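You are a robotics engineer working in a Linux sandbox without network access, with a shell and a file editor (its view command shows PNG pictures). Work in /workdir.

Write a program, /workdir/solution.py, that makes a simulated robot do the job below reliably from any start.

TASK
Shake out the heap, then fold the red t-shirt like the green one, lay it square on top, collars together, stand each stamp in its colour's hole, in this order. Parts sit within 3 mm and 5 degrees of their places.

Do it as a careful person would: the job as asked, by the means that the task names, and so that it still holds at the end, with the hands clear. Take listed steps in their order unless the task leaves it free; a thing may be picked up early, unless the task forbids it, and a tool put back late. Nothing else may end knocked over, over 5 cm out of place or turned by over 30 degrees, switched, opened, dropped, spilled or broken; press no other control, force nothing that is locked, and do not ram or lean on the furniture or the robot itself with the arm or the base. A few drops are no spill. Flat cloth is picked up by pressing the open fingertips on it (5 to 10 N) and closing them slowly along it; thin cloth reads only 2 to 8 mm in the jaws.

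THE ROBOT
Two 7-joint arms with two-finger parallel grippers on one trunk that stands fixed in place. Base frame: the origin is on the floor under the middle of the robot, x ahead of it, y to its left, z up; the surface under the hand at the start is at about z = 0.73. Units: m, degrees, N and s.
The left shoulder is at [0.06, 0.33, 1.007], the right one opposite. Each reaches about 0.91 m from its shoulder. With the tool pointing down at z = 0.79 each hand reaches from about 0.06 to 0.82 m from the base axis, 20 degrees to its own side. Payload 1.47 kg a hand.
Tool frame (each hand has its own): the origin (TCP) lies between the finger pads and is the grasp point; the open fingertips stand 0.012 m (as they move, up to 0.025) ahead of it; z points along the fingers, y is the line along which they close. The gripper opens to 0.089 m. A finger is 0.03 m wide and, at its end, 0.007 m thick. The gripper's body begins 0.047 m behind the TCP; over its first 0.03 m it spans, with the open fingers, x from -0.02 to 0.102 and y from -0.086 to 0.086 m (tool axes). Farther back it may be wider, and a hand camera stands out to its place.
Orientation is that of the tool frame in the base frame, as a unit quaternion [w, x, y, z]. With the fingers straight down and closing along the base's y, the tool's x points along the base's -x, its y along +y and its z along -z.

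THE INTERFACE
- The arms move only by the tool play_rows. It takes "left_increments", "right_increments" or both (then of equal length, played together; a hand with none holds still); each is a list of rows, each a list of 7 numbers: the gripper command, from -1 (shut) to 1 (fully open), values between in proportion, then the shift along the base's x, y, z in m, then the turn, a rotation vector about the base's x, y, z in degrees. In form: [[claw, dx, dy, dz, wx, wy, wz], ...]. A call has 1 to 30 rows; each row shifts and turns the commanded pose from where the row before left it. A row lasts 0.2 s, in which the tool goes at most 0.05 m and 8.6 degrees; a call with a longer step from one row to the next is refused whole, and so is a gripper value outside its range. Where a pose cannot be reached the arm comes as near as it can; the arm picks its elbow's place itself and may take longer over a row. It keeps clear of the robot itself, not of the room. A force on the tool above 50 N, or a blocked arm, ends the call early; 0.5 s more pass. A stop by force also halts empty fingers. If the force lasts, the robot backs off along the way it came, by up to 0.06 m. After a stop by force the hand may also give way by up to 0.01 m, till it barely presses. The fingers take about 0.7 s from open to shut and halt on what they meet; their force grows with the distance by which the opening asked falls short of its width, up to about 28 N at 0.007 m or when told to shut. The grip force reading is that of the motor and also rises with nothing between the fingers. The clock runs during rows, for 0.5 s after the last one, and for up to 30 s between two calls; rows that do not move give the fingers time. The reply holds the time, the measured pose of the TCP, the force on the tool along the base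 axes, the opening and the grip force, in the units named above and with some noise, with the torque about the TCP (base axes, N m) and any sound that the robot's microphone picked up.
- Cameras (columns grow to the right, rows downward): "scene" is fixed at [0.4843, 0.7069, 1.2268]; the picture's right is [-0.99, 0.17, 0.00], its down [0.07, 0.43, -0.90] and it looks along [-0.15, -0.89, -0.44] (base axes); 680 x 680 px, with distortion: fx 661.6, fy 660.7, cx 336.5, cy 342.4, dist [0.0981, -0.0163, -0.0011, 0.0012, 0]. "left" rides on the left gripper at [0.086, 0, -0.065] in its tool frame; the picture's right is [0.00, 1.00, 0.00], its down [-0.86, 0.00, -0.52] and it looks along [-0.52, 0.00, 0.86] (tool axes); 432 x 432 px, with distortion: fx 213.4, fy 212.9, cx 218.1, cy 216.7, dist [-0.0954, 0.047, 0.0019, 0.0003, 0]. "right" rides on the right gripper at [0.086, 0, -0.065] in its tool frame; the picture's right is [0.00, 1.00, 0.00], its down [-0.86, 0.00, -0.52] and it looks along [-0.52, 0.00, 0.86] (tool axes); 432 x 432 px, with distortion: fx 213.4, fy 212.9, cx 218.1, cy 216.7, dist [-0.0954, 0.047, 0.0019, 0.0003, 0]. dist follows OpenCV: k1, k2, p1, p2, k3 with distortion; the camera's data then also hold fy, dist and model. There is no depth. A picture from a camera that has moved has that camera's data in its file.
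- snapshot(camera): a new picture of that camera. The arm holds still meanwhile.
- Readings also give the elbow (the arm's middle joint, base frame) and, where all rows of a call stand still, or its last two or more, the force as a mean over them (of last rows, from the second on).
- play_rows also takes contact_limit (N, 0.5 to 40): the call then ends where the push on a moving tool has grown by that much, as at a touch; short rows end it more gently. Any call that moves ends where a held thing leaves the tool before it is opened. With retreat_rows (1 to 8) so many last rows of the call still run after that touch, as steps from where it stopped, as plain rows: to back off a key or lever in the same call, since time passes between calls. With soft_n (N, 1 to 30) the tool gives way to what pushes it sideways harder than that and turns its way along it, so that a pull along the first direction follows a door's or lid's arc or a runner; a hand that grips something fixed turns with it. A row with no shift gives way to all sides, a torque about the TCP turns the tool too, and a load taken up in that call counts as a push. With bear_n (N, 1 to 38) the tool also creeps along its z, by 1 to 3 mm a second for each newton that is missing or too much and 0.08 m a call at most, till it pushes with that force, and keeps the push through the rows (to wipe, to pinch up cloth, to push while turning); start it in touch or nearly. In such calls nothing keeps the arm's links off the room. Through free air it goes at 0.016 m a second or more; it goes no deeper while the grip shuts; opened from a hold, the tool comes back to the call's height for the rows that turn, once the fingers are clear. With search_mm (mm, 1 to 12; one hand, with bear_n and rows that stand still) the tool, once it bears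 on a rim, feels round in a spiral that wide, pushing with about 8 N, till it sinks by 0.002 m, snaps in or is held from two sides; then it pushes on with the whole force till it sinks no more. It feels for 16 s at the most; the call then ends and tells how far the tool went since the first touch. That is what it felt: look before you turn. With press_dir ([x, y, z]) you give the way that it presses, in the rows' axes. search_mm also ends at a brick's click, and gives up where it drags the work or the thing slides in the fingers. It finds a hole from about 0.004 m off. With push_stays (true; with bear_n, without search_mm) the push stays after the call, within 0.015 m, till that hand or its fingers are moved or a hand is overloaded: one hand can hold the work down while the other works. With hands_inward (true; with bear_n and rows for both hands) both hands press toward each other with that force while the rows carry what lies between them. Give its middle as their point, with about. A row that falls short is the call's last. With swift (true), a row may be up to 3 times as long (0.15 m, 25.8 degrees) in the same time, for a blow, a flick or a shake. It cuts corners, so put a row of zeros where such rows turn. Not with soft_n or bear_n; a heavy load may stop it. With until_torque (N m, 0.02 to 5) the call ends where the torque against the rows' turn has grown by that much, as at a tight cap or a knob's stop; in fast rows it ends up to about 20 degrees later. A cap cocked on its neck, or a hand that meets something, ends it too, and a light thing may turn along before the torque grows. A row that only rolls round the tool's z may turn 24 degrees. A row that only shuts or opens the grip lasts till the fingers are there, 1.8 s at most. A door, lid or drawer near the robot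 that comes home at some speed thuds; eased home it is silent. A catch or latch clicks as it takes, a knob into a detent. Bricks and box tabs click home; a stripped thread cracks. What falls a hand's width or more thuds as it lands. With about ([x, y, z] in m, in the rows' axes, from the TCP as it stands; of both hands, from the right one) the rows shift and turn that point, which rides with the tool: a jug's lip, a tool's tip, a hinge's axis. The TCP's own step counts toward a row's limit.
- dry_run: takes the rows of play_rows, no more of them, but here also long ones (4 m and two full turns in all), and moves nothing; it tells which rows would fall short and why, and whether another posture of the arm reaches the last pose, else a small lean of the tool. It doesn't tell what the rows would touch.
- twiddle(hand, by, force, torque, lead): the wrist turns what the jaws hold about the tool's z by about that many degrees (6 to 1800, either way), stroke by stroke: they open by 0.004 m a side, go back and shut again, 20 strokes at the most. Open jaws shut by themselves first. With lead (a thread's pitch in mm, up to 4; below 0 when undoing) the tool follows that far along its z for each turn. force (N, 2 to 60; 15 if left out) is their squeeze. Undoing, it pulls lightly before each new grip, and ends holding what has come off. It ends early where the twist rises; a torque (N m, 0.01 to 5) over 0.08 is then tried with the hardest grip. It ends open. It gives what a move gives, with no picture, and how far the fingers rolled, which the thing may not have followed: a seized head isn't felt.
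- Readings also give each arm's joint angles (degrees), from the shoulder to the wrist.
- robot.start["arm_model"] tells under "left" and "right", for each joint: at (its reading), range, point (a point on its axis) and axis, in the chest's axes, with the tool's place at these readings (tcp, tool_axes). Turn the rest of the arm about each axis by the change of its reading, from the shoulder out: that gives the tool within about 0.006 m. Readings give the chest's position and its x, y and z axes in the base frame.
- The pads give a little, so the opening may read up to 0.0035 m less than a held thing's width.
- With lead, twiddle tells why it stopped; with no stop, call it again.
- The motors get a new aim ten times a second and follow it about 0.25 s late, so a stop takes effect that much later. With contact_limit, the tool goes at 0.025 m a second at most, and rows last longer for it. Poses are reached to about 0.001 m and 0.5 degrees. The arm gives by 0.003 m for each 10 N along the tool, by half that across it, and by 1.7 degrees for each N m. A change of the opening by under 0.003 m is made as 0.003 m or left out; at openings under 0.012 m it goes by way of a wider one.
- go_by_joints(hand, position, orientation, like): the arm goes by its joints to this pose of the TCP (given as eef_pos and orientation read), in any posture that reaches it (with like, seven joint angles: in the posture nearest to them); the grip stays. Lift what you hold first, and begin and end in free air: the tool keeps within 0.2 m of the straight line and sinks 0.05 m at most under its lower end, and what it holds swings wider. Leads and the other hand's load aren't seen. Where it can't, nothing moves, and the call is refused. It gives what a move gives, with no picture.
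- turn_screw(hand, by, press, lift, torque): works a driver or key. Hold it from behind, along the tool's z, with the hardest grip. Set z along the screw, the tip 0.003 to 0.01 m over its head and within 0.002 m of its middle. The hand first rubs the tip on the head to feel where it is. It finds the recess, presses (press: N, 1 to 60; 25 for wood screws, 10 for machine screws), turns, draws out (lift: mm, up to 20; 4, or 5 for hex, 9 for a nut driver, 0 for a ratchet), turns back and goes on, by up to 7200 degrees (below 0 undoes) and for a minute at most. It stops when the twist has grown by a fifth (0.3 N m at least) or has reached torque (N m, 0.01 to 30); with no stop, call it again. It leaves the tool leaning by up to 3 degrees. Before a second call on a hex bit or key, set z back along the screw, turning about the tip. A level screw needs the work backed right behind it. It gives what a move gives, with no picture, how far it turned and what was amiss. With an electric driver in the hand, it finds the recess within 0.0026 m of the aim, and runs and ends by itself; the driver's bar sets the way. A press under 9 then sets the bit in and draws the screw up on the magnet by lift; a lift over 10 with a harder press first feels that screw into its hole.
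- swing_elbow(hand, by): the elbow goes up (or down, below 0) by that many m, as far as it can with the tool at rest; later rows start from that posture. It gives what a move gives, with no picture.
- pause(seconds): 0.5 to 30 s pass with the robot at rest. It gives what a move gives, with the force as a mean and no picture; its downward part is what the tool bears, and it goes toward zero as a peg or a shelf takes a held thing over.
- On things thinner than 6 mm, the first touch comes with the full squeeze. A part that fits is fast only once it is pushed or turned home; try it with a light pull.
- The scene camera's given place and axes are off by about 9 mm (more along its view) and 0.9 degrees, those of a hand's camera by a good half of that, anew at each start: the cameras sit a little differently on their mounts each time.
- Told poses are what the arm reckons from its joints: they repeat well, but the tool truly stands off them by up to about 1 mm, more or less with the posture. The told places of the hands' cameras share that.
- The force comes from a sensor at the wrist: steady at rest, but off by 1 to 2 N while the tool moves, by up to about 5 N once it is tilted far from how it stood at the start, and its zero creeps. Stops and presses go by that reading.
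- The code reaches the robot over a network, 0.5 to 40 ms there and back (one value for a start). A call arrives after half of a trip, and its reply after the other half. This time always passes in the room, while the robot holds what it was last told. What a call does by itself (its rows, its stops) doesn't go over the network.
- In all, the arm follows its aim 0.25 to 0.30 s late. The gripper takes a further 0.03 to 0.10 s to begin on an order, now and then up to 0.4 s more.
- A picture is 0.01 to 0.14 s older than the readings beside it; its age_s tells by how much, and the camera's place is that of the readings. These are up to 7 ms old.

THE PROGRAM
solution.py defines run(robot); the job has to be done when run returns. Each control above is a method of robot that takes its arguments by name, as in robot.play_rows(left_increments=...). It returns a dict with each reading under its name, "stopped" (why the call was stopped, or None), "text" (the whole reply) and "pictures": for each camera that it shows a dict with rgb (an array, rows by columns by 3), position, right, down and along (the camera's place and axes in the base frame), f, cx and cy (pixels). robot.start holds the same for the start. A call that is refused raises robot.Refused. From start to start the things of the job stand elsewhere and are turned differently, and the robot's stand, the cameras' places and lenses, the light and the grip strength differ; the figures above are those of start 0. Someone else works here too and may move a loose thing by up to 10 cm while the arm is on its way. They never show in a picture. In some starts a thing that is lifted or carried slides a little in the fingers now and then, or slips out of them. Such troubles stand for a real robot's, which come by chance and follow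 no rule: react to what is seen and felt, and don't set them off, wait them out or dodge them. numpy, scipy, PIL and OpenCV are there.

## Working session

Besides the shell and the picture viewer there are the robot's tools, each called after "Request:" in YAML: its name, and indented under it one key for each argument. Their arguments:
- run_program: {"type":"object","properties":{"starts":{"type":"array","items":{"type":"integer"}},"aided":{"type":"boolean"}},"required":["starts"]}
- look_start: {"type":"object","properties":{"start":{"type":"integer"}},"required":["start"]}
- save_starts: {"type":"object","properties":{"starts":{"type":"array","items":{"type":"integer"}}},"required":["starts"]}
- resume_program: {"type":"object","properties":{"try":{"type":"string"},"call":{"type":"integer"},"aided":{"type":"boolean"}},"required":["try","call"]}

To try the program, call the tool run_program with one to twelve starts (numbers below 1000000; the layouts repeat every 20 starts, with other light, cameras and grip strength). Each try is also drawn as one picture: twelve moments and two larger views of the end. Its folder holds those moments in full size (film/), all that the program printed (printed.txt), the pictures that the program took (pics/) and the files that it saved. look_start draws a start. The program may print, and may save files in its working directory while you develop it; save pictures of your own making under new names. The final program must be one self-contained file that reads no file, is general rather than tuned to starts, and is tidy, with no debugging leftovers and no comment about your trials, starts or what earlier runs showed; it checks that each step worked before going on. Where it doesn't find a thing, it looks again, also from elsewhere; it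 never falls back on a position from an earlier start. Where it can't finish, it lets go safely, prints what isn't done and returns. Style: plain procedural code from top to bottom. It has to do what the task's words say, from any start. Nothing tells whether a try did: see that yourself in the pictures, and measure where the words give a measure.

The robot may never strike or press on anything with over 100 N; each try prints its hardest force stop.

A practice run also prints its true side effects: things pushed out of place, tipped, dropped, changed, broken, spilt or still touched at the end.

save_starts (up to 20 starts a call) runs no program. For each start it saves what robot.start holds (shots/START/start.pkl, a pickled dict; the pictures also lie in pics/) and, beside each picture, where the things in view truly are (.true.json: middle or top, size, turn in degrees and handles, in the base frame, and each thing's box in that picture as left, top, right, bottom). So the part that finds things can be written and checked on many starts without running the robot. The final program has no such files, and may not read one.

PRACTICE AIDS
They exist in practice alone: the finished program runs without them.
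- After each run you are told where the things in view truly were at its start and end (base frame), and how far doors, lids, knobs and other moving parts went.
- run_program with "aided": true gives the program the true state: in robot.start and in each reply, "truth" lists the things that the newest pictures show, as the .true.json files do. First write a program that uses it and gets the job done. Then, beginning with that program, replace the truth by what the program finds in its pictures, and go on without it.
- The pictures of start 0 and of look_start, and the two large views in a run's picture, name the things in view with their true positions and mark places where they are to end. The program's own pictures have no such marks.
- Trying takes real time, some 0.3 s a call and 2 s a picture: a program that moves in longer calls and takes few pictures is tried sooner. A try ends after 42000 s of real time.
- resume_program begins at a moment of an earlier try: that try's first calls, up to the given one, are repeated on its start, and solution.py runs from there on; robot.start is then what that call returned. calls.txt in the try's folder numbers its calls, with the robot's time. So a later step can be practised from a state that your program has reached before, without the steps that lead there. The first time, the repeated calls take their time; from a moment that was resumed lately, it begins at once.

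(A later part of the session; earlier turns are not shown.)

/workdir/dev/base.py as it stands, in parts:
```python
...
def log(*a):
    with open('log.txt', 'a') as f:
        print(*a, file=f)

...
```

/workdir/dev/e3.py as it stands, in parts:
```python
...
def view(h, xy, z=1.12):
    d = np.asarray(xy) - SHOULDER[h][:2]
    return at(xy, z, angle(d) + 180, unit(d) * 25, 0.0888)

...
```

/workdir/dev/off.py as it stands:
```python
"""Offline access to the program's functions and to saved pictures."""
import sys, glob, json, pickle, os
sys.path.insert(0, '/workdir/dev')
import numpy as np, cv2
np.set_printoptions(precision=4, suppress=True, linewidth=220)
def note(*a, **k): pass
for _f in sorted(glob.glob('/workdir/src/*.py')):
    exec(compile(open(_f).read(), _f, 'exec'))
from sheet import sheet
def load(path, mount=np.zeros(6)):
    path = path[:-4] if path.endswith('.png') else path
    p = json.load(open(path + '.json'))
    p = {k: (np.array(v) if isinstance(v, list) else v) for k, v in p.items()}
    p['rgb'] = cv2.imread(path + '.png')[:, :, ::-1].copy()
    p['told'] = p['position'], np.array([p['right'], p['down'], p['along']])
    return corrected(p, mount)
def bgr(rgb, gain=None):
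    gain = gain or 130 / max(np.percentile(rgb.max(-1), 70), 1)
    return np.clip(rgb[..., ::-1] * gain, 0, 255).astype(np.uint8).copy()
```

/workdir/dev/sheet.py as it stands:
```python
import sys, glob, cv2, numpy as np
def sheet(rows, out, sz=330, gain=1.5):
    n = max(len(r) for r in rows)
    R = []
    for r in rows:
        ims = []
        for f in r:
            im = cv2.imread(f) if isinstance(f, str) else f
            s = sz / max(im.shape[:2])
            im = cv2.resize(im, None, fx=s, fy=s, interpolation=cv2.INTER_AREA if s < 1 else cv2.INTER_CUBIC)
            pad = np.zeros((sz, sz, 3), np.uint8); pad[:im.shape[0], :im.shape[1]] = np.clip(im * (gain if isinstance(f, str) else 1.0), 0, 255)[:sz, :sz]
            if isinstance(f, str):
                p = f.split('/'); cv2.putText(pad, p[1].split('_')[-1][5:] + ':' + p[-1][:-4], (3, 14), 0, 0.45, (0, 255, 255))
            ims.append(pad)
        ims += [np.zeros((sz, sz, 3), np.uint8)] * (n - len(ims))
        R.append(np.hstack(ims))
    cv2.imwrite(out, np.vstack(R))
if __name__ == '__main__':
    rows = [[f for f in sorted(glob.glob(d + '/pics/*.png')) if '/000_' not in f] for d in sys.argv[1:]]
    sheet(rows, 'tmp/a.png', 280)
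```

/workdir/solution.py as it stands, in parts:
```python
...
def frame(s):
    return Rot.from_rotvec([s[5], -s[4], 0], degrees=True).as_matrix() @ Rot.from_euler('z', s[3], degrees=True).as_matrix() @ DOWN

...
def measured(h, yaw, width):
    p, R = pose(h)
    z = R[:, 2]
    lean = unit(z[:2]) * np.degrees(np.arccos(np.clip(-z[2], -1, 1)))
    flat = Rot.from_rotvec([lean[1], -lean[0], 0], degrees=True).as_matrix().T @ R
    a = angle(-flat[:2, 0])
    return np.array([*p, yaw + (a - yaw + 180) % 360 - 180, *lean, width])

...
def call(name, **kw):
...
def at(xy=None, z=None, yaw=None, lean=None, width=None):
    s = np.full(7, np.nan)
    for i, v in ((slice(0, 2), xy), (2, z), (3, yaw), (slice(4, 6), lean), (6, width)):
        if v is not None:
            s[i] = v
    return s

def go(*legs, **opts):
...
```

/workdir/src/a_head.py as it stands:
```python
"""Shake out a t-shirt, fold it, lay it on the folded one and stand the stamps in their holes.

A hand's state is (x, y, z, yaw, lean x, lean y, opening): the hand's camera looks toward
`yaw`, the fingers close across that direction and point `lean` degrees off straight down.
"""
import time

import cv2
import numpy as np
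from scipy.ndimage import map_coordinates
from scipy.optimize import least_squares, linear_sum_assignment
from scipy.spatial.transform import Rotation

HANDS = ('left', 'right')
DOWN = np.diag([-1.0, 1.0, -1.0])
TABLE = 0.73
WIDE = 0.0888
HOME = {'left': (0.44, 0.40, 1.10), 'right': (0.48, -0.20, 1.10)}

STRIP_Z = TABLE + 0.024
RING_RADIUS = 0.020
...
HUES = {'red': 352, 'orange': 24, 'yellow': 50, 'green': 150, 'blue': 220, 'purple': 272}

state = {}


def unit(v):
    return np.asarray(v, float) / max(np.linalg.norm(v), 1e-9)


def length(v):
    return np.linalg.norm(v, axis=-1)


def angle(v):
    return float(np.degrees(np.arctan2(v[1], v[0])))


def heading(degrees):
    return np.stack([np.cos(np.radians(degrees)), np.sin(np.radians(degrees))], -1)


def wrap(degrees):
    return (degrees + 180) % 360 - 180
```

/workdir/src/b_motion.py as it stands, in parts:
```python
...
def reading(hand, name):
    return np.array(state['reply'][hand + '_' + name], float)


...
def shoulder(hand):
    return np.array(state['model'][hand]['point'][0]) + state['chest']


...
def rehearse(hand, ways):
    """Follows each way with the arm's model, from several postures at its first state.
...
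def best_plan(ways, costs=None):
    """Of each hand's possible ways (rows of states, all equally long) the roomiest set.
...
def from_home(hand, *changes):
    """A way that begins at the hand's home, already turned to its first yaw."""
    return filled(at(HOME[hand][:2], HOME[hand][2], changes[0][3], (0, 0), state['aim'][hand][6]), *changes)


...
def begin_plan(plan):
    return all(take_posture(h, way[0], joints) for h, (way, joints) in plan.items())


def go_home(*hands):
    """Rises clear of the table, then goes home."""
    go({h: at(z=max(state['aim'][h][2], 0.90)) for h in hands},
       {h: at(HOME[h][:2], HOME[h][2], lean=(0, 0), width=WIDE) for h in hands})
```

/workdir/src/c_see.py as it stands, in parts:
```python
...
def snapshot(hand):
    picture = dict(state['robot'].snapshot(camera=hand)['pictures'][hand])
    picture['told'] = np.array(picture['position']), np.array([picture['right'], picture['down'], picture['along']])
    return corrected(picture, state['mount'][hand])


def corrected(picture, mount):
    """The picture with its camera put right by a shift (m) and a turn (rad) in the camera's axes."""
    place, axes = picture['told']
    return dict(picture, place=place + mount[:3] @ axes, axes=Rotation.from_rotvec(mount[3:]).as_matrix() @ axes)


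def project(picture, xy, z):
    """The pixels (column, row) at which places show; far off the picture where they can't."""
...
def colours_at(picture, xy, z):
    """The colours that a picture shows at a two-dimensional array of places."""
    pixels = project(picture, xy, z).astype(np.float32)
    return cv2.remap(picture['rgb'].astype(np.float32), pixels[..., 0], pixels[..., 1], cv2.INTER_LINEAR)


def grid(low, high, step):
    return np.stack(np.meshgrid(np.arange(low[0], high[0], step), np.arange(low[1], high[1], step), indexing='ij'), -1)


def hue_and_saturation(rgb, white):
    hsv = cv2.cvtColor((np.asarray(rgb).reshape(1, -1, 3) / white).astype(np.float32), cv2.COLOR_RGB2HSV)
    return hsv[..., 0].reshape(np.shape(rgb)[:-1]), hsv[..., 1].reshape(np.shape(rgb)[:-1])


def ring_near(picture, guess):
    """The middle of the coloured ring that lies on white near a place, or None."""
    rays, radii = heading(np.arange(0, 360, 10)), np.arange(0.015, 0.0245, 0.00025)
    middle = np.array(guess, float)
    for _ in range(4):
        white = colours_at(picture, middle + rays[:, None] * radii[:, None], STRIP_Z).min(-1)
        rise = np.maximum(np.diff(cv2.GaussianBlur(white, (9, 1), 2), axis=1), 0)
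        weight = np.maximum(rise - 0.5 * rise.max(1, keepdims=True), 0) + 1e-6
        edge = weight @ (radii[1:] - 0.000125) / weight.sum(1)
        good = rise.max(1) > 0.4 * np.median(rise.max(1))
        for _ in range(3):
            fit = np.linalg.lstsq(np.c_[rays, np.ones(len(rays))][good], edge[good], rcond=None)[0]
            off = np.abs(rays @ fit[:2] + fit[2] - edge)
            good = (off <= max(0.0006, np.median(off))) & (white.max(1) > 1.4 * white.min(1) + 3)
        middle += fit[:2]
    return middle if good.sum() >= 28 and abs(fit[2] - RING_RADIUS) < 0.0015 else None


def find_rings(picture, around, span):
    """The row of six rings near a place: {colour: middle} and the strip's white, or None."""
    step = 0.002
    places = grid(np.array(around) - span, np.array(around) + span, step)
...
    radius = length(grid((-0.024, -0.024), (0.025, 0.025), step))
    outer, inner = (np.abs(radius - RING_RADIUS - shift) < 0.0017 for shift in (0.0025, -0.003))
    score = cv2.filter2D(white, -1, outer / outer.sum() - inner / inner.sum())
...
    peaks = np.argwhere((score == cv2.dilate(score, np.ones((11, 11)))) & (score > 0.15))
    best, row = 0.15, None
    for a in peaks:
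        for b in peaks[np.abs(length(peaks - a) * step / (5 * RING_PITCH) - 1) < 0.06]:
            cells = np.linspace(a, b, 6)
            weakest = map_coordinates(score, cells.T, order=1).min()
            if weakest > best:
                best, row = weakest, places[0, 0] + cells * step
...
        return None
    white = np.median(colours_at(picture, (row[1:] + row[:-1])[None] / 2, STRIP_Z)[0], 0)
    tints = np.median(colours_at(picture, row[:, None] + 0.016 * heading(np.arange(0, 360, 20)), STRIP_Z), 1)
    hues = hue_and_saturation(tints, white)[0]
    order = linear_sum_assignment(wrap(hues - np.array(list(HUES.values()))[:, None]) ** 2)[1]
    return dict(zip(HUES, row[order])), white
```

```bash
cd /workdir && python3 - <<'EOF'
s=open('src/c_see.py').read()
s=s.replace("""    white = np.log(colours_at(picture, places, STRIP_Z).min(-1) + 8)
""","""    view = colours_at(picture, places, STRIP_Z)
    white = np.log(view.min(-1) + 8)
""")
s=s.replace("""    score = cv2.filter2D(white, -1, outer / outer.sum() - inner / inner.sum())
""","""    score = cv2.filter2D(white, -1, outer / outer.sum() - inner / inner.sum())
    score[cv2.erode(view.max(-1), np.ones((15, 15))) == 0] = 0
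""")
s=s.replace("""    if row is None:
        return None
""","""    if row is None or sum(ring_near(picture, middle) is not None for middle in row) < 4:
        return None
""")
open('src/c_see.py','w').write(s)
EOF
sed -i 's/RING_PITCH = 0.047/RING_PITCH = 0.0462/' src/a_head.py
python3 - <<'EOF'
import sys; sys.path.insert(0,'/workdir/dev')
from off import *
for f in sorted(glob.glob('runs/005_start3/pics/*right.png'))[4:]:
    p=load(f); r=find_rings(p,(0.4,-0.2),0.35)
    print(f[-13:],r is not None)
for k in range(20):
  for cam in ('left','right'):
    p=load(f'shots/{k}/pics/000_{cam}'); r=find_rings(p,(0.4,-0.2),0.35)
    if r is None: print(k,cam,None); continue
    rings,w=r
    row=np.array(list(rings.values()))
    tints = np.median(colours_at(p, row[:, None] + 0.016 * heading(np.arange(0, 360, 20)), STRIP_Z), 1)
    h,s=hue_and_saturation(tints,w)
    print(k,cam,w.round(),row[0],row[5],sum(ring_near(p,v) is not None for v in rings.values()),h.round(),s.round(2))
EOF
```

```text
032_right.png True
035_right.png False
037_right.png True
039_right.png True
041_right.png True
044_right.png False
0 left [120. 109.  95.] [ 0.49  -0.128] [ 0.262 -0.126] 6 [359.  24.  49. 145. 221. 264.] [0.65 0.71 0.67 0.5  0.61 0.55]
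0 right [142. 133. 115.] [ 0.48  -0.118] [ 0.25 -0.12] 6 [357.  24.  49. 146. 222. 264.] [0.7  0.76 0.73 0.53 0.64 0.56]
1 left [95. 96. 92.] [ 0.478 -0.128] [ 0.25  -0.128] 6 [356.  24.  49. 147. 221. 264.] [0.64 0.71 0.68 0.54 0.65 0.57]
1 right [126. 120. 108.] [ 0.478 -0.12 ] [ 0.242 -0.122] 6 [356.  24.  48. 147. 222. 264.] [0.71 0.77 0.75 0.56 0.66 0.56]
2 left [110. 105.  94.] [ 0.48  -0.136] [ 0.246 -0.134] 6 [357.  22.  48. 148. 224. 262.] [0.55 0.66 0.65 0.46 0.6  0.56]
2 right [137. 134. 121.] [ 0.468 -0.134] [ 0.24  -0.132] 6 [356.  23.  48. 149. 222. 263.] [0.64 0.68 0.66 0.51 0.63 0.55]
3 left [117. 112.  97.] [ 0.486 -0.128] [ 0.258 -0.126] 6 [357.  23.  47. 147. 223. 265.] [0.63 0.67 0.65 0.44 0.61 0.56]
3 right [120. 119. 108.] [ 0.478 -0.134] [ 0.248 -0.134] 6 [357.  23.  48. 150. 222. 263.] [0.63 0.7  0.68 0.52 0.64 0.56]
4 left None
4 right None
5 left [102. 100.  95.] [ 0.476 -0.136] [ 0.242 -0.136] 6 [356.  23.  49. 150. 222. 263.] [0.69 0.74 0.71 0.56 0.69 0.58]
5 right [132. 127. 116.] [ 0.478 -0.116] [ 0.246 -0.12 ] 6 [356.  23.  49. 150. 223. 262.] [0.61 0.66 0.62 0.49 0.63 0.55]
6 left [148. 143. 129.] [ 0.478 -0.124] [ 0.248 -0.126] 6 [358.  23.  49. 146. 223. 264.] [0.61 0.69 0.67 0.47 0.58 0.54]
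6 right None
7 left None
7 right [146. 144. 128.] [ 0.48  -0.134] [ 0.25 -0.13] 6 [356.  23.  47. 147. 223. 264.] [0.66 0.71 0.68 0.5  0.62 0.55]
8 left None
8 right [134. 133. 122.] [ 0.498 -0.136] [ 0.27  -0.136] 6 [356.  24.  48. 150. 222. 263.] [0.69 0.75 0.72 0.54 0.65 0.56]
9 left None
9 right None
10 left None
10 right [136. 134. 122.] [ 0.484 -0.136] [ 0.254 -0.134] 5 [356.  22.  49. 149. 223. 262.] [0.56 0.64 0.63 0.47 0.6  0.55]
11 left [100. 105.  97.] [ 0.476 -0.134] [ 0.242 -0.134] 6 [355.  22.  48. 151. 224. 264.] [0.68 0.73 0.7  0.52 0.66 0.56]
11 right None
12 left [118. 106.  93.] [ 0.484 -0.128] [ 0.254 -0.124] 4 [357.  24.  50. 144. 224. 262.] [0.53 0.62 0.59 0.37 0.51 0.51]
12 right None
13 left None
13 right [130. 124. 112.] [ 0.478 -0.33 ] [ 0.248 -0.33 ] 6 [357.  24.  49. 149. 224. 262.] [0.59 0.66 0.64 0.46 0.58 0.53]
14 left None
14 right [116. 115. 101.] [ 0.48 -0.13] [ 0.246 -0.13 ] 6 [357.  21.  48. 146. 223. 264.] [0.54 0.63 0.64 0.47 0.61 0.55]
15 left None
15 right [120. 114.  94.] [ 0.486 -0.13 ] [ 0.26  -0.132] 6 [358.  25.  49. 145. 222. 263.] [0.67 0.73 0.69 0.51 0.62 0.56]
16 left None
16 right [108. 105.  89.] [ 0.488 -0.13 ] [ 0.262 -0.132] 5 [358.  23.  48. 145. 223. 264.] [0.63 0.71 0.69 0.49 0.63 0.56]
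17 left None
17 right None
18 left [114. 113. 103.] [ 0.48 -0.13] [ 0.244 -0.132] 6 [356.  23.  48. 149. 222. 262.] [0.63 0.69 0.67 0.51 0.64 0.55]
18 right [136. 137. 126.] [ 0.478 -0.118] [ 0.244 -0.118] 6 [355.  23.  48. 151. 223. 264.] [0.7  0.74 0.71 0.53 0.65 0.56]
19 left [129. 123. 108.] [ 0.48  -0.126] [ 0.25  -0.126] 6 [357.  23.  48. 147. 223. 265.] [0.66 0.71 0.67 0.49 0.63 0.57]
19 right [143. 141. 123.] [ 0.48  -0.138] [ 0.258 -0.138] 6 [357.  24.  48. 149. 224. 264.] [0.69 0.73 0.67 0.51 0.63 0.55]
```

```bash
cd /workdir && sed -i "s/^HUES = .*/HUES = {'red': 356, 'orange': 23, 'yellow': 48, 'green': 148, 'blue': 222, 'purple': 263}/" src/a_head.py && python3 - <<'EOF'
import sys; sys.path.insert(0,'/workdir/dev')
from off import *
rows=[]
p0=load('runs/005_start3/pics/025_right'); white=find_rings(p0,(0.4,-0.2),0.35)[1]
for f,box in (('runs/005_start3/pics/044_right',(40,100,300,300)),('runs/005_start3/pics/027_right',(172,0,432,200)),('runs/005_start3/pics/030_right',(302,150,432,330))):
    p=load(f); x0,y0,x1,y1=box
    rgb=cv2.GaussianBlur(p['rgb'].astype(np.float32),(0,0),0.7)[y0:y1,x0:x1]
    h,s=hue_and_saturation(rgb,white)
    rows.append([bgr(rgb), cv2.applyColorMap(np.clip((wrap(h)+20)*3,0,255).astype(np.uint8),cv2.COLORMAP_TURBO), cv2.applyColorMap((s*255).astype(np.uint8),cv2.COLORMAP_TURBO)])
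    print(np.median(h),np.median(s))
sheet(rows,'tmp/a.png',520)
EOF
```

```text
38.076935 0.27956775
38.588478 0.27607292
38.62627 0.27107048
```

View /workdir/tmp/a.png

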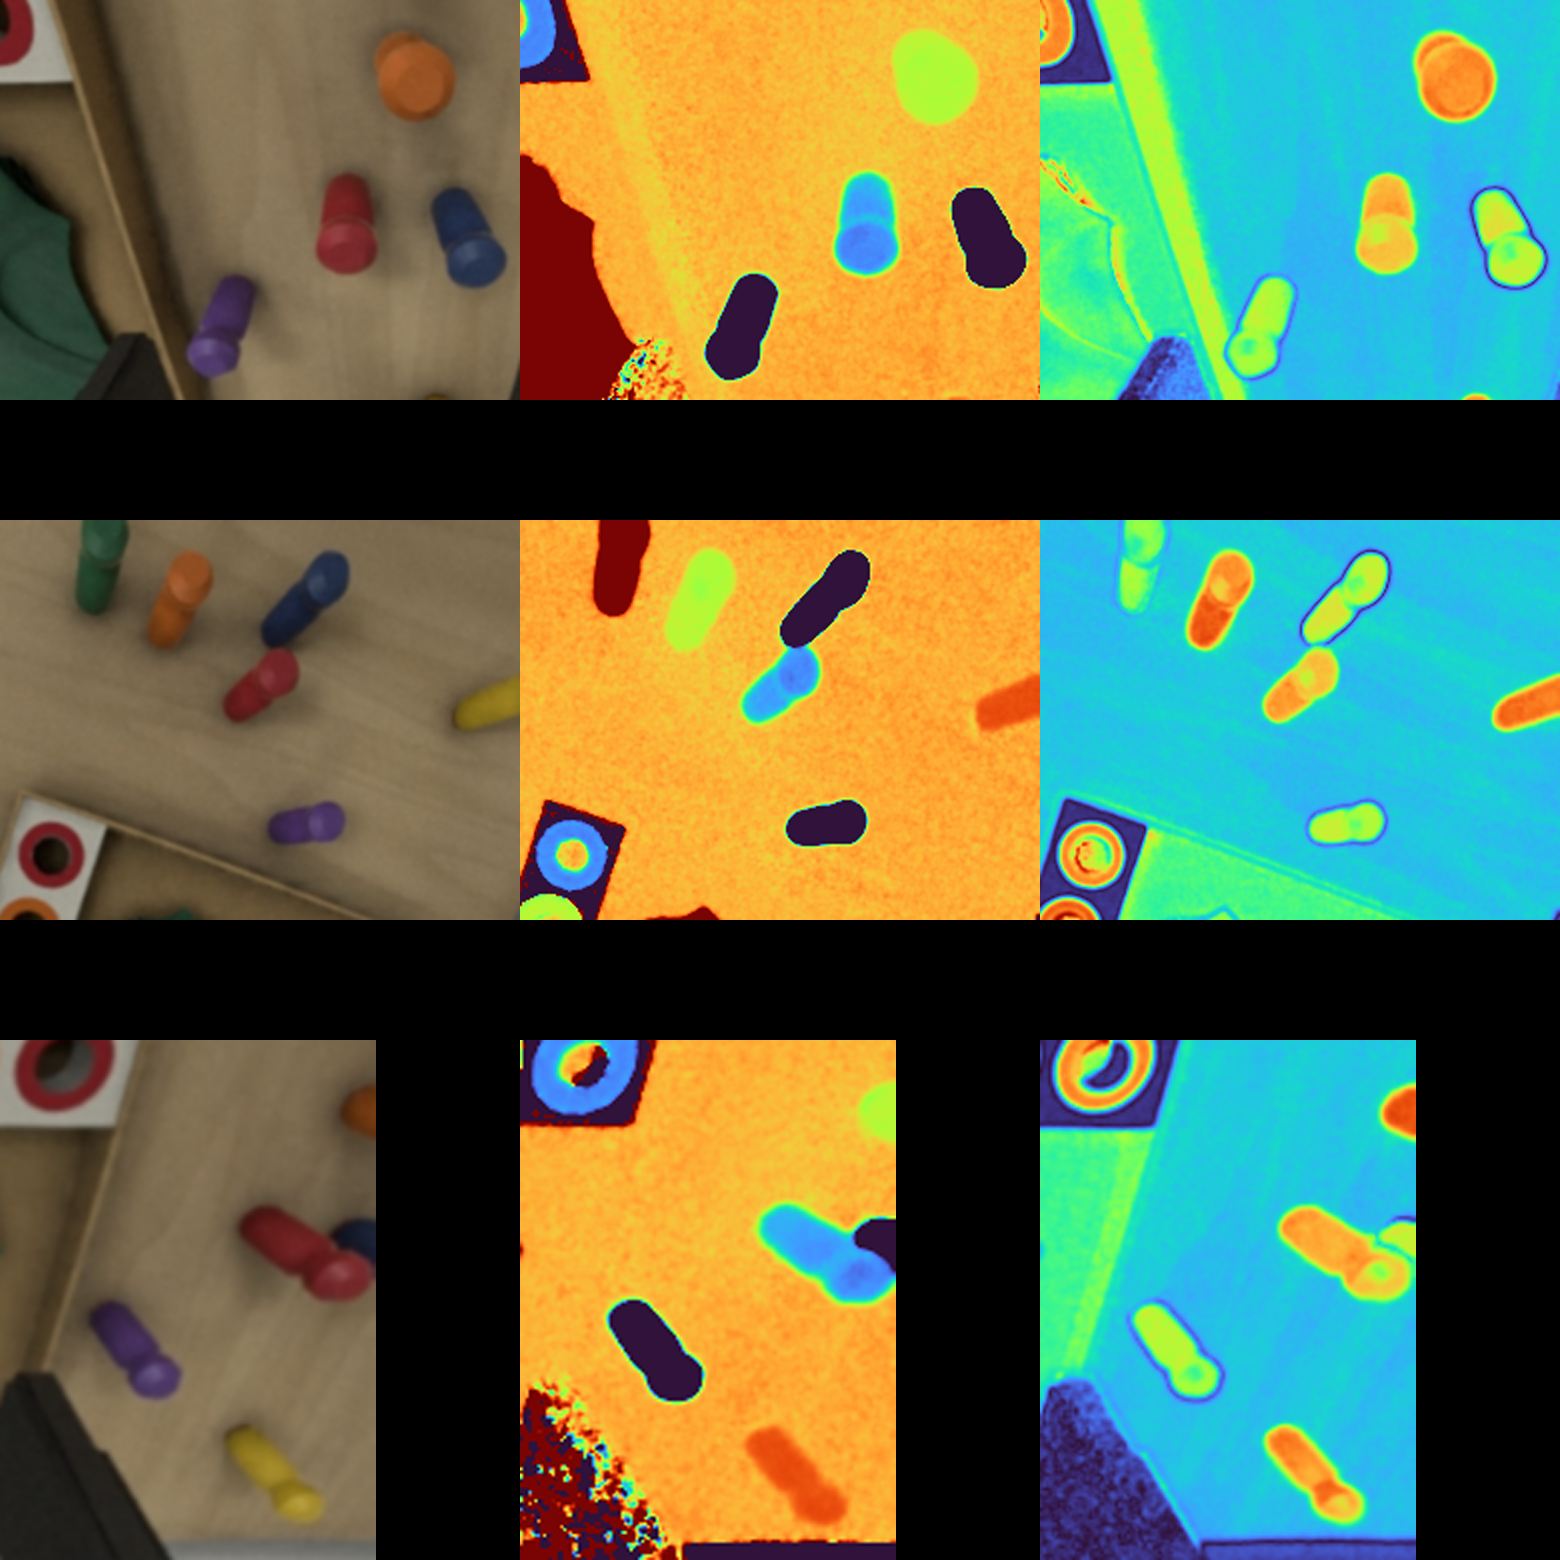

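```bash
cd /workdir && python3 - <<'EOF'
import sys; sys.path.insert(0,'/workdir/dev')
from off import *
import colorsys
for n,(h,s) in dict(red=(356,.68),orange=(23,.75),yellow=(49,.74),green=(148,.55),blue=(222,.62),purple=(263,.55),wood=(38,.28),card=(35,.52),white=(0,0)).items():
    c=np.array(colorsys.hsv_to_rgb(h/360,s,1)); print(n,(c/c.sum()).round(3))
# wood tint over the layouts
for k in range(20):
    p=load(f'shots/{k}/pics/000_left'); r=find_rings(p,(0.4,-0.2),0.35)
    if r is None: continue
    dy=-0.2 if k==13 else 0
    v=colours_at(p,grid((0.6,0.0+dy),(0.7,0.2+dy),0.005),0.73).reshape(-1,3)/r[1]; v=np.median(v/v.sum(1,keepdims=True),0)
    c=colours_at(p,grid((0.4,0.12+dy),(0.45,0.18+dy),0.002),0.77).reshape(-1,3)/r[1]; c=np.median(c/c.sum(1,keepdims=True),0)
    g=colours_at(p,grid((0.42,-0.3+dy),(0.45,-0.2+dy),0.002),0.755).reshape(-1,3)/r[1]; g=np.median(g/g.sum(1,keepdims=True),0)
    print(k,v,c,g)
EOF
```

```text
red [0.593 0.19  0.217]
orange [0.559 0.301 0.14 ]
yellow [0.471 0.407 0.122]
green [0.209 0.464 0.328]
blue [0.195 0.291 0.514]
purple [0.313 0.213 0.474]
wood [0.382 0.343 0.275]
card [0.442 0.346 0.212]
white [0.333 0.333 0.333]
0 [0.3827 0.3392 0.2781] [0.5459 0.208  0.2461] [0.2475 0.4286 0.3231]
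1 [0.3872 0.3396 0.2731] [0.558  0.2014 0.2405] [0.2233 0.445  0.3327]
2 [0.3826 0.3369 0.2805] [0.5493 0.2031 0.2475] [0.2376 0.4248 0.3381]
3 [0.3851 0.3348 0.2803] [0.5509 0.2027 0.2458] [0.247  0.4194 0.3342]
5 [0.3856 0.3393 0.2752] [0.5707 0.1938 0.2343] [0.2335 0.4313 0.335 ]
6 [0.3853 0.3386 0.2762] [0.5421 0.2113 0.246 ] [0.2469 0.4192 0.3343]
11 [0.3879 0.3336 0.2783] [0.5449 0.2057 0.2506] [0.2329 0.4276 0.3393]
12 [0.3783 0.3418 0.2798] [0.5439 0.2085 0.2468] [0.2374 0.4312 0.3313]
18 [0.3845 0.337  0.2786] [0.5501 0.2035 0.2461] [0.2338 0.4293 0.3371]
19 [0.3842 0.3351 0.2805] [0.5421 0.207  0.2509] [0.2421 0.4239 0.3349]
```

```bash
cd /workdir && python3 - <<'EOF'
s=open('src/a_head.py').read()
i=s.index('STRIP_Z'); j=s.index('state = {}')
s=s[:i]+'''CAMERA = np.array([0.086, 0, -0.065])

STRIP_Z = TABLE + 0.024
RING_RADIUS = 0.020
RING_PITCH = 0.0462
STAMP_RADIUS = 0.011
STAMP_HEIGHT = 0.056

# Shares of red, green and blue under white light.
COLOURS = ('red', 'orange', 'yellow', 'green', 'blue', 'purple')
TINTS = {'red': (0.57, 0.20, 0.23), 'orange': (0.56, 0.30, 0.14), 'yellow': (0.47, 0.41, 0.12),
         'green': (0.22, 0.45, 0.33), 'blue': (0.20, 0.29, 0.51), 'purple': (0.31, 0.21, 0.48),
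         'wood': (0.385, 0.338, 0.277), 'card': (0.44, 0.345, 0.215), 'white': (0.333, 0.333, 0.333)}

'''+s[j:]
s=s.replace("HOME = {'left': (0.44, 0.40, 1.10), 'right': (0.48, -0.20, 1.10)}\n\n","HOME = {'left': (0.44, 0.40, 1.10), 'right': (0.48, -0.20, 1.10)}\n")
open('src/a_head.py','w').write(s)
s=open('src/c_see.py').read()
i=s.index('def hue_and_saturation'); j=s.index('def ring_near')
s=s[:i]+'''def tint_gaps(rgb, white):
    """How far each colour lies from each of the known tints."""
    balanced = np.asarray(rgb) / white + 0.01
    shares = balanced / balanced.sum(-1, keepdims=True)
    return length(shares[..., None, :] - np.array(list(TINTS.values())))


def shows(picture, places, z, tint):
    """Where among the places a picture shows a tint."""
    return tint_gaps(colours_at(picture, places, z), picture['white']).argmin(-1) == list(TINTS).index(tint)


def patches(mask):
    """The connected parts of a mask, the largest first."""
    count, labels, stats, _ = cv2.connectedComponentsWithStats(mask.astype(np.uint8))
    return [labels == 1 + k for k in np.argsort(-stats[1:, cv2.CC_STAT_AREA])[:12]]


'''+s[j:]
i=s.index("    hues = hue_and")
s=s[:i]+'''    order = linear_sum_assignment(tint_gaps(tints, white)[:, :6].T)[1]
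    return dict(zip(COLOURS, row[order])), white


def viewpoint(target, z, distance, yaw, tilt=0):
    """The state in which a hand's camera sees a place past its fingers, `tilt` off straight down."""
    s = at((0, 0), 0, yaw, (tilt - 15) * heading(yaw), WIDE)
    sight = np.array([-np.sin(np.radians(15)), 0, np.cos(np.radians(15))])
    s[:3] = np.r_[target, z] - frame(s) @ (distance * sight + CAMERA)
    return s


def look(hand, target, z, *views):
    """Pictures of a place, one for each view: (distance, turn from the arm's easiest yaw, tilt)."""
    easiest = angle(np.asarray(target) - shoulder(hand)[:2]) + 180
    turns = np.array([0, -25, 25, -50, 50])
    ways = [from_home(hand, *(viewpoint(target, z, distance, easiest + extra + turn, tilt) for distance, turn, tilt in views))
            for extra in turns]
    room, plan = best_plan({hand: ways}, {hand: 1e-4 * np.abs(turns)})
    note('look', hand, target, room)
    pictures = []
    if room > -0.01 and begin_plan(plan):
        for s in plan[hand][0][1:]:
            go({hand: s}, {'rows': 2})
            pictures.append(snapshot(hand))
        go_home(hand)
    return pictures


def strip_middle():
    return np.mean(list(state['rings'].values()), 0)


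def find_tray():
    """Looks for the tray's row of rings, from one place after another."""
    targets = [(0.42, -0.22), (0.42, -0.05), (0.60, -0.22), (0.35, -0.30), (0.55, 0.10)]
    for target in ([strip_middle()] if 'rings' in state else []) + targets:
        for picture in look('right', target, STRIP_Z, (0.42, 0, 0)):
            found = find_rings(picture, target, 0.35)
            if found:
                rings, state['white']['right'] = found
                for colour, guess in rings.items():
                    middle = ring_near(picture, guess)
                    rings[colour] = guess if middle is None else middle
                state['rings'] = rings
                return dict(picture, white=found[1])
    return None


def find_wall(picture):
    """The y at which the table ends on the right."""
    places = grid((0.55, -0.9), (0.75, -0.3), 0.002)
    wood = shows(picture, places, TABLE, 'wood').mean(0) > 0.5
    return places[0, len(wood) - np.argmax(np.convolve(~wood[::-1], np.ones(15), 'valid') == 15) - 1, 1]


def calibrate(hand):
    """Finds how a hand's camera truly sits, from the rings as seen from several sides."""
    sightings = []
    for picture in look(hand, strip_middle(), STRIP_Z, (0.48, 0, 0), (0.27, -60, 0), (0.30, 0, 15), (0.27, 60, 0), (0.30, 0, -25)):
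        found = find_rings(picture, strip_middle(), 0.25)
        if found:
            state['white'][hand] = found[1]
            middles = [ring_near(picture, guess) for guess in found[0].values()]
            sightings += [(picture, k, project(picture, middle, STRIP_Z)) for k, middle in enumerate(middles) if middle is not None]
    if len(sightings) < 20:
        return False

    def errors(guess):
        off = [project(corrected(picture, guess[:6]), guess[6 + 2 * k:8 + 2 * k], STRIP_Z) - pixel for picture, k, pixel in sightings]
        return np.r_[np.ravel(off), 0.2 * guess[:6] / np.repeat([0.006, 0.012], 3)]

    fit = least_squares(errors, np.r_[state['mount'][hand], np.ravel(list(state['rings'].values()))], x_scale=0.001)
    note('calibrate', hand, len(sightings), fit.x[:6], np.std(fit.fun), fit.x[6:8], fit.x[-2:])
    if np.std(fit.fun) > 0.8:
        return False
    state['mount'][hand] = fit.x[:6]
    state['rings'] = dict(zip(COLOURS, fit.x[6:].reshape(6, 2)))
    return True


'''
s=s.replace("    return corrected(picture, state['mount'][hand])","    picture['white'] = state['white'].get(hand)\n    return corrected(picture, state['mount'][hand])")
open('src/c_see.py','w').write(s)
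EOF
cat > src/f_stamps.py <<'EOF'
# ---------------------------------------------------------------- stamps

def standing_stamp(picture, colour, around, span, foot=TABLE):
    """Where a stamp of this colour stands near a place: its foot and its knob cover the same disc."""
    step = span / 150
    places = grid(np.array(around) - span, np.array(around) + span, step)
    both = shows(picture, places, foot, colour) & shows(picture, places, foot + STAMP_HEIGHT - 0.006, colour)
    for patch in patches(both):
        points = places[patch]
        if len(points) > 10:
            radii = 2 * np.sqrt(np.linalg.eigvalsh(np.cov(points.T)))
            if 0.7 * STAMP_RADIUS < radii[0] and radii[1] < 1.3 * STAMP_RADIUS:
                return points.mean(0)
    return None


def find_stamps(colours):
    """The places of the stamps that stand on the table."""
    found = {}
    along = unit(state['rings']['red'] - state['rings']['purple'])
    beside = strip_middle() + 0.24 * along + 0.13 * np.array([along[1], -along[0]])
    for shift in ((0, 0), (0.05, 0.12), (0.1, -0.05), (-0.1, 0.25)):
        for picture in look('right', beside + shift, TABLE, (0.42, 0, 0)):
            for colour in colours:
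                place = standing_stamp(picture, colour, beside + shift, 0.28)
                if place is not None:
                    found.setdefault(colour, place)
        if len(found) == len(colours):
            break
    return found


def stamp_plan(place, hole, others):
    """Takes a stamp so that the fingers pass its neighbours and close across the row of holes."""
    row = angle(state['rings']['red'] - state['rings']['purple'])
    ways, costs = [], []
    for yaw in range(0, 360, 15):
        axes = np.array([heading(yaw), heading(yaw + 90)])
        gaps = [length(np.maximum(np.abs(axes @ (other - place)) - [0.017, 0.036], 0)) - STAMP_RADIUS for other in others]
        for tilt in (0, -12, 12, -24, 24):
            for end in (row, row + 180):
                end = yaw + wrap(end - yaw)
                ways.append(from_home('right', at(place, TABLE + 0.13, yaw, tilt * heading(yaw), 0.044), at(z=TABLE + 0.052),
                                      at(z=TABLE + 0.13), at(hole, None, end, tilt * heading(end)), at(z=TABLE + 0.056)))
                costs.append(3 * max(0.012 - min(gaps + [1]), 0) + 2e-4 * abs(tilt) + 2e-5 * abs(end - yaw))
    return best_plan({'right': ways}, {'right': costs})


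def stand_stamp(colour, places):
    """Carries one stamp to its hole; tells whether it went in."""
    place, hole = places[colour], state['rings'][colour]
    room, plan = stamp_plan(place, hole, [p for c, p in places.items() if c != colour])
    note('stamp', colour, place, room, plan['right'][0][1], plan['right'][1].round())
    if room < -0.015 or not begin_plan(plan):
        return False
    above, low, _, over, seated = plan['right'][0][1:]
    go({'right': above}, {'right': at(z=TABLE + 0.10)}, {'rows': 2})
    seen = standing_stamp(snapshot('right'), colour, place, 0.04)
    note('close look', seen)
    if seen is None or length(seen - place) > 0.008:
        return False
    if not go({'right': at(seen)}, {'right': at(z=low[2]), 'step': 0.02}, contact_limit=6):
        return False
    go({'right': at(width=0.0)})
    if not 0.015 < reading('right', 'width') < 0.026:
        go({'right': at(width=0.044)})
        return False
    if not go({'right': at(z=above[2]), 'step': 0.03}, {'right': at(hole, None, over[3], over[4:6]), 'step': 0.035}, {'rows': 2}):
        return False
    seen = ring_near(snapshot('right'), hole)
    note('hole', hole, seen)
    if seen is None:
        seen = hole
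    go({'right': at(seen)}, {'right': at(z=seated[2] + 0.026)})
    snapshot('right')
    go({'right': at(z=seated[2] - 0.003), 'step': 0.005}, contact_limit=3)
    note('depth', reading('right', 'eef_pos')[2] - seated[2])
    if reading('right', 'eef_pos')[2] > seated[2] + 0.004:
        call('play_rows', right_increments=[[-1, 0, 0, 0, 0, 0, 0]] * 3, bear_n=8, search_mm=6, press_dir=[0, 0, -1])
        state['aim']['right'] = measured('right', state['aim']['right'])
        note('depth', reading('right', 'eef_pos')[2] - seated[2])
    go({'right': at(width=0.04)}, {'right': at(z=above[2])}, {'rows': 2})
    seen = standing_stamp(snapshot('right'), colour, hole, 0.04, TABLE + 0.004)
    return True


def stand_stamps():
    places = find_stamps(COLOURS)
    note('stamps', places)
    for colour in COLOURS[::-1]:
        for _ in range(2):
            if colour in places:
                done = stand_stamp(colour, places)
                go_home('right')
                if done:
                    del places[colour]
                    break
                places = find_stamps(list(places))


EOF
cat > src/g_main.py <<'EOF'
# ---------------------------------------------------------------- the job

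def get_ready(robot):
    """Brings both hands home, finds the tray and the wall and sets the cameras right."""
    start = robot.start
    state.update(robot=robot, reply=start, model=start['arm_model'], chest=np.array(start['chest position']),
                 mount={h: np.zeros(6) for h in HANDS}, white={}, began=time.time())
    state['aim'] = {h: measured(h, at(yaw=0, width=WIDE)) for h in HANDS}
    state['wall'] = shoulder('right')[1] - 0.15
    go_home(*HANDS)
    for hand in HANDS[::-1]:
        if not any(('rings' in state and tries == 0 or find_tray()) and calibrate(hand) for tries in range(3)):
            return False
    picture = find_tray()
    if picture:
        state['wall'] = find_wall(picture)
    note('wall', state['wall'])
    return True


EOF
cat > dev/wrap.py <<'EOF'
# ================= development only
import pickle as _pickle
np.set_printoptions(precision=4, suppress=True, linewidth=250)
def note(*a):
    with open('log.txt', 'a') as f:
        print('  *', *[round(v, 4) if isinstance(v, float) else v for v in a], file=f)
class Logged:
    def __init__(s, robot):
        s.robot, s.start, s.Refused, s.n, s.t, s.truth = robot, robot.start, robot.Refused, 0, robot.start.get('t', 0), {}
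        s.keep(robot.start)
        note('began', time.time())
    def keep(s, r):
        for th in r.get('truth', []):
            s.truth[th['name']] = th
    def __getattr__(s, name):
        def f(**kw):
            t = time.time()
            try:
                r = getattr(s.robot, name)(**kw)
            except s.Refused as e:
                note('REFUSED', name, e); raise
            s.n += 1
            s.keep(r)
            with open('calls.pkl', 'ab') as o:
                _pickle.dump((name, kw, {k: v for k, v in r.items() if k != 'pictures'}, {k: state.get(k) for k in ('mount', 'white', 'wall', 'rings')}), o)
            with open('log.txt', 'a') as o:
                if 't' in r:
                    n = max([len(v) for k, v in kw.items() if k.endswith('increments')] + [0])
                    print('#%d %s n=%d t=%.1f dt=%.1f real=%.0f' % (s.n, name, n, r['t'], r['t'] - s.t, time.time() - t),
                          *[f"| {h[0]} {np.array(r[h+'_eef_pos'])} w={r[h+'_width']} F={r[h+'_force']} J={np.round(r[h+'_joint angles']).astype(int).tolist()}"
                            for h in HANDS if kw.get('hand') == h or h + '_increments' in kw], file=o)
                    s.t = r['t']
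                    for line in r['text'].split('\n'):
                        if not line.startswith(('t:', 'left_', 'right_', 'chest', 'left joints allow', 'right joints allow')):
                            print('   >', line, file=o)
                else:
                    print('#%d SNAP %s' % (s.n, kw.get('camera')), file=o)
            return r
        return f
def guarded(job, robot):
    import traceback
    robot = Logged(robot)
    try:
        job(robot)
    except Exception:
        note('CRASH', traceback.format_exc()); print('CRASH', traceback.format_exc()[-300:])
    note('ended', time.time())
EOF
cat > dev/m_stamps.py <<'EOF'
def job(robot):
    if get_ready(robot):
        stand_stamps()
def run(robot):
    guarded(job, robot)
EOF
cat > dev/build.sh <<'EOF'
#!/bin/bash
# build.sh main.py : development build
cd /workdir; cat src/*.py dev/wrap.py "$@" > solution.py; python3 -m py_compile solution.py
EOF
chmod +x dev/build.sh; dev/build.sh dev/m_stamps.py
python3 - <<'EOF'
import sys,time; sys.path.insert(0,'/workdir/dev')
from off import *
import off
st=pickle.load(open('shots/3/start.pkl','rb'))
state.update(reply=st, model=st['arm_model'], chest=np.array(st['chest position']), wall=-0.48)
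state['aim']={h: measured(h, at(yaw=0,width=WIDE)) for h in HANDS}
print(state['aim'])
state['rings']=dict(zip(COLOURS,np.linspace((0.482,-0.125),(0.251,-0.125),6)))
st['left_joint angles']=[-10,-15,0,110,0,85,0]
st['right_joint angles']=[-40,-15,60,110,0,85,0]
for pl in ((0.6,-0.2),(0.68,-0.42),(0.55,-0.43),(0.68,-0.09)):
  for c in ('red','purple'):
    t=time.time(); room,plan=stamp_plan(np.array(pl),state['rings'][c],[np.array(pl)+[0.05,0]]); print(round(time.time()-t,2),round(room,3),plan['right'][0][1],plan['right'][0][-1][3],plan['right'][1].round())
for hand in HANDS:
  for target in ((0.367,-0.125),(0.367,-0.325)):
    state['wall']=target[1]-0.36
    easiest = angle(np.asarray(target) - shoulder(hand)[:2]) + 180
    ways=[from_home(hand, *(viewpoint(target, STRIP_Z, d, easiest + e + turn, tilt) for d, turn, tilt in ((0.48, 0, 0), (0.27, -60, 0), (0.30, 0, 15), (0.27, 60, 0), (0.30, 0, -25)))) for e in (0,-25,25,-50,50)]
    st['right_joint angles']=[-40,-15,60,110,0,85,0]
    print(hand,target,rehearse(hand,ways)[3].round(3)); room,plan=best_plan({hand:ways}); print(room); print(plan[hand][0])
EOF
```

```text
{'left': array([0.3856, 0.0679, 1.095 , 0.    , 0.    , 0.    , 0.0888]), 'right': array([ 0.4252, -0.3401,  1.0687,  0.    , -0.2292,  0.1146,  0.0888])}
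0.47 0.054 [  0.6    -0.2     0.86  180.     -0.      0.      0.044] 180.0 [ 17.  -7.   0. 103.  -0.  84.  17.]
0.45 0.031 [  0.6    -0.2     0.86  180.     -0.      0.      0.044] 180.0 [-14.  -8.  28. 103.   4.  84.  14.]
0.45 0.034 [  0.68   -0.42    0.86  270.     -0.    -12.      0.044] 360.0 [ 17.  -7.   0. 103.  -0.  84. -73.]
0.45 0.034 [  0.68   -0.42    0.86  270.     -0.    -24.      0.044] 180.0 [ 17.  -7.   0. 103.  -0.  84. -73.]
0.46 0.025 [  0.55   -0.43    0.86  270.     -0.    -12.      0.044] 360.0 [ 17.  -7.   0. 103.  -0.  84. -73.]
0.46 0.025 [  0.55   -0.43    0.86  270.     -0.    -12.      0.044] 180.0 [ 17.  -7.   0. 103.  -0.  84. -73.]
0.46 0.055 [  0.68   -0.09    0.86  180.     -0.      0.      0.044] 180.0 [-14.  -8.  28. 103.   4.  84.  14.]
0.46 0.044 [  0.68    -0.09     0.86   330.      10.3923  -6.       0.044 ] 180.0 [ -14.   -8.   28.  103.    4.   84. -136.]
left (0.367, -0.125) [-0.072 -0.064 -0.015  0.019  0.022  0.028 -0.056 -0.038  0.014  0.044  0.039  0.038 -0.065 -0.073 -0.06   0.046  0.05   0.053 -0.039 -0.01   0.063  0.085  0.085  0.083 -0.079 -0.089 -0.064  0.033  0.033  0.033]
-0.019616408116921294
[[  0.44     0.4      1.1    123.9999   0.       0.       0.0888]
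 [  0.33    -0.0701   1.149  123.9999   8.3879 -12.4356   0.0888]
 [  0.396   -0.0655   0.939   63.9999  -6.5756 -13.4819   0.0888]
 [  0.3623  -0.1181   0.9788 123.9999  -0.       0.       0.0888]
 [  0.3009  -0.1296   0.939  183.9999  14.9635   1.0463   0.0888]
 [  0.2826   0.0001   0.9208 123.9999  22.3676 -33.1615   0.0888]]
left (0.367, -0.325) [-0.276 -0.163 -0.465 -0.894 -0.175 -0.198 -0.34  -0.163 -0.664 -0.182 -0.282 -0.166 -0.152 -0.672 -0.736 -0.665 -0.393 -0.191 -0.889 -1.228 -0.574 -1.262 -0.803 -0.702 -1.252 -0.859 -0.541 -0.701 -0.531 -0.604]
-0.15159976762681396
[[  0.44     0.4      1.1    140.1054   0.       0.       0.0888]
 [  0.3162  -0.2825   1.149  140.1054  11.5084  -9.6207   0.0888]
 [  0.3784  -0.2597   0.939   80.1054  -2.5775 -14.7769   0.0888]
 [  0.3606  -0.3196   0.9788 140.1054  -0.       0.       0.0888]
 [  0.3048  -0.3478   0.939  200.1054  14.0859   5.1562   0.0888]
 [  0.2512  -0.2282   0.9208 140.1054  30.689  -25.6551   0.0888]]
right (0.367, -0.125) [-0.211 -0.255 -0.409 -0.45  -0.43  -0.371 -0.03  -0.039 -0.083 -0.132 -0.171 -0.193  0.003  0.002 -0.002 -0.007 -0.077 -0.13  -0.018 -0.011  0.029 -0.023 -0.099 -0.155  0.039  0.038  0.034  0.018 -0.056 -0.118]
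0.03359486196345177
[[  0.48    -0.2      1.1    263.7417   0.       0.       0.0888]
 [  0.3598  -0.1909   1.149  263.7417   1.6352  14.9106   0.0888]
 [  0.3064  -0.1517   0.939  203.7417  13.7305   6.0392   0.0888]
 [  0.3661  -0.1333   0.9788 263.7417  -0.      -0.       0.0888]
 [  0.4204  -0.1642   0.939  323.7417 -12.0954   8.8714   0.0888]
 [  0.3506  -0.275    0.9208 263.7417   4.3604  39.7616   0.0888]]
right (0.367, -0.325) [-0.271 -0.277 -0.319 -0.257 -0.217 -0.201 -0.061 -0.055 -0.023 -0.019 -0.021 -0.019 -0.028 -0.019 -0.01  -0.013 -0.013 -0.024  0.008  0.013  0.011  0.011  0.014  0.006  0.025  0.024  0.021  0.018  0.019  0.001]
0.019288711767197233
[[  0.48    -0.2      1.1    230.9334   0.       0.       0.0888]
 [  0.3252  -0.3764   1.149  230.9334   9.4534  11.6462   0.0888]
 [  0.3016  -0.3146   0.939  170.9334  14.8126  -2.3637   0.0888]
 [  0.3617  -0.3315   0.9788 230.9334  -0.      -0.       0.0888]
 [  0.3907  -0.3869   0.939  290.9334  -5.3592  14.0099   0.0888]
 [  0.2719  -0.4421   0.9208 230.9334  25.2089  31.0565   0.0888]]
```

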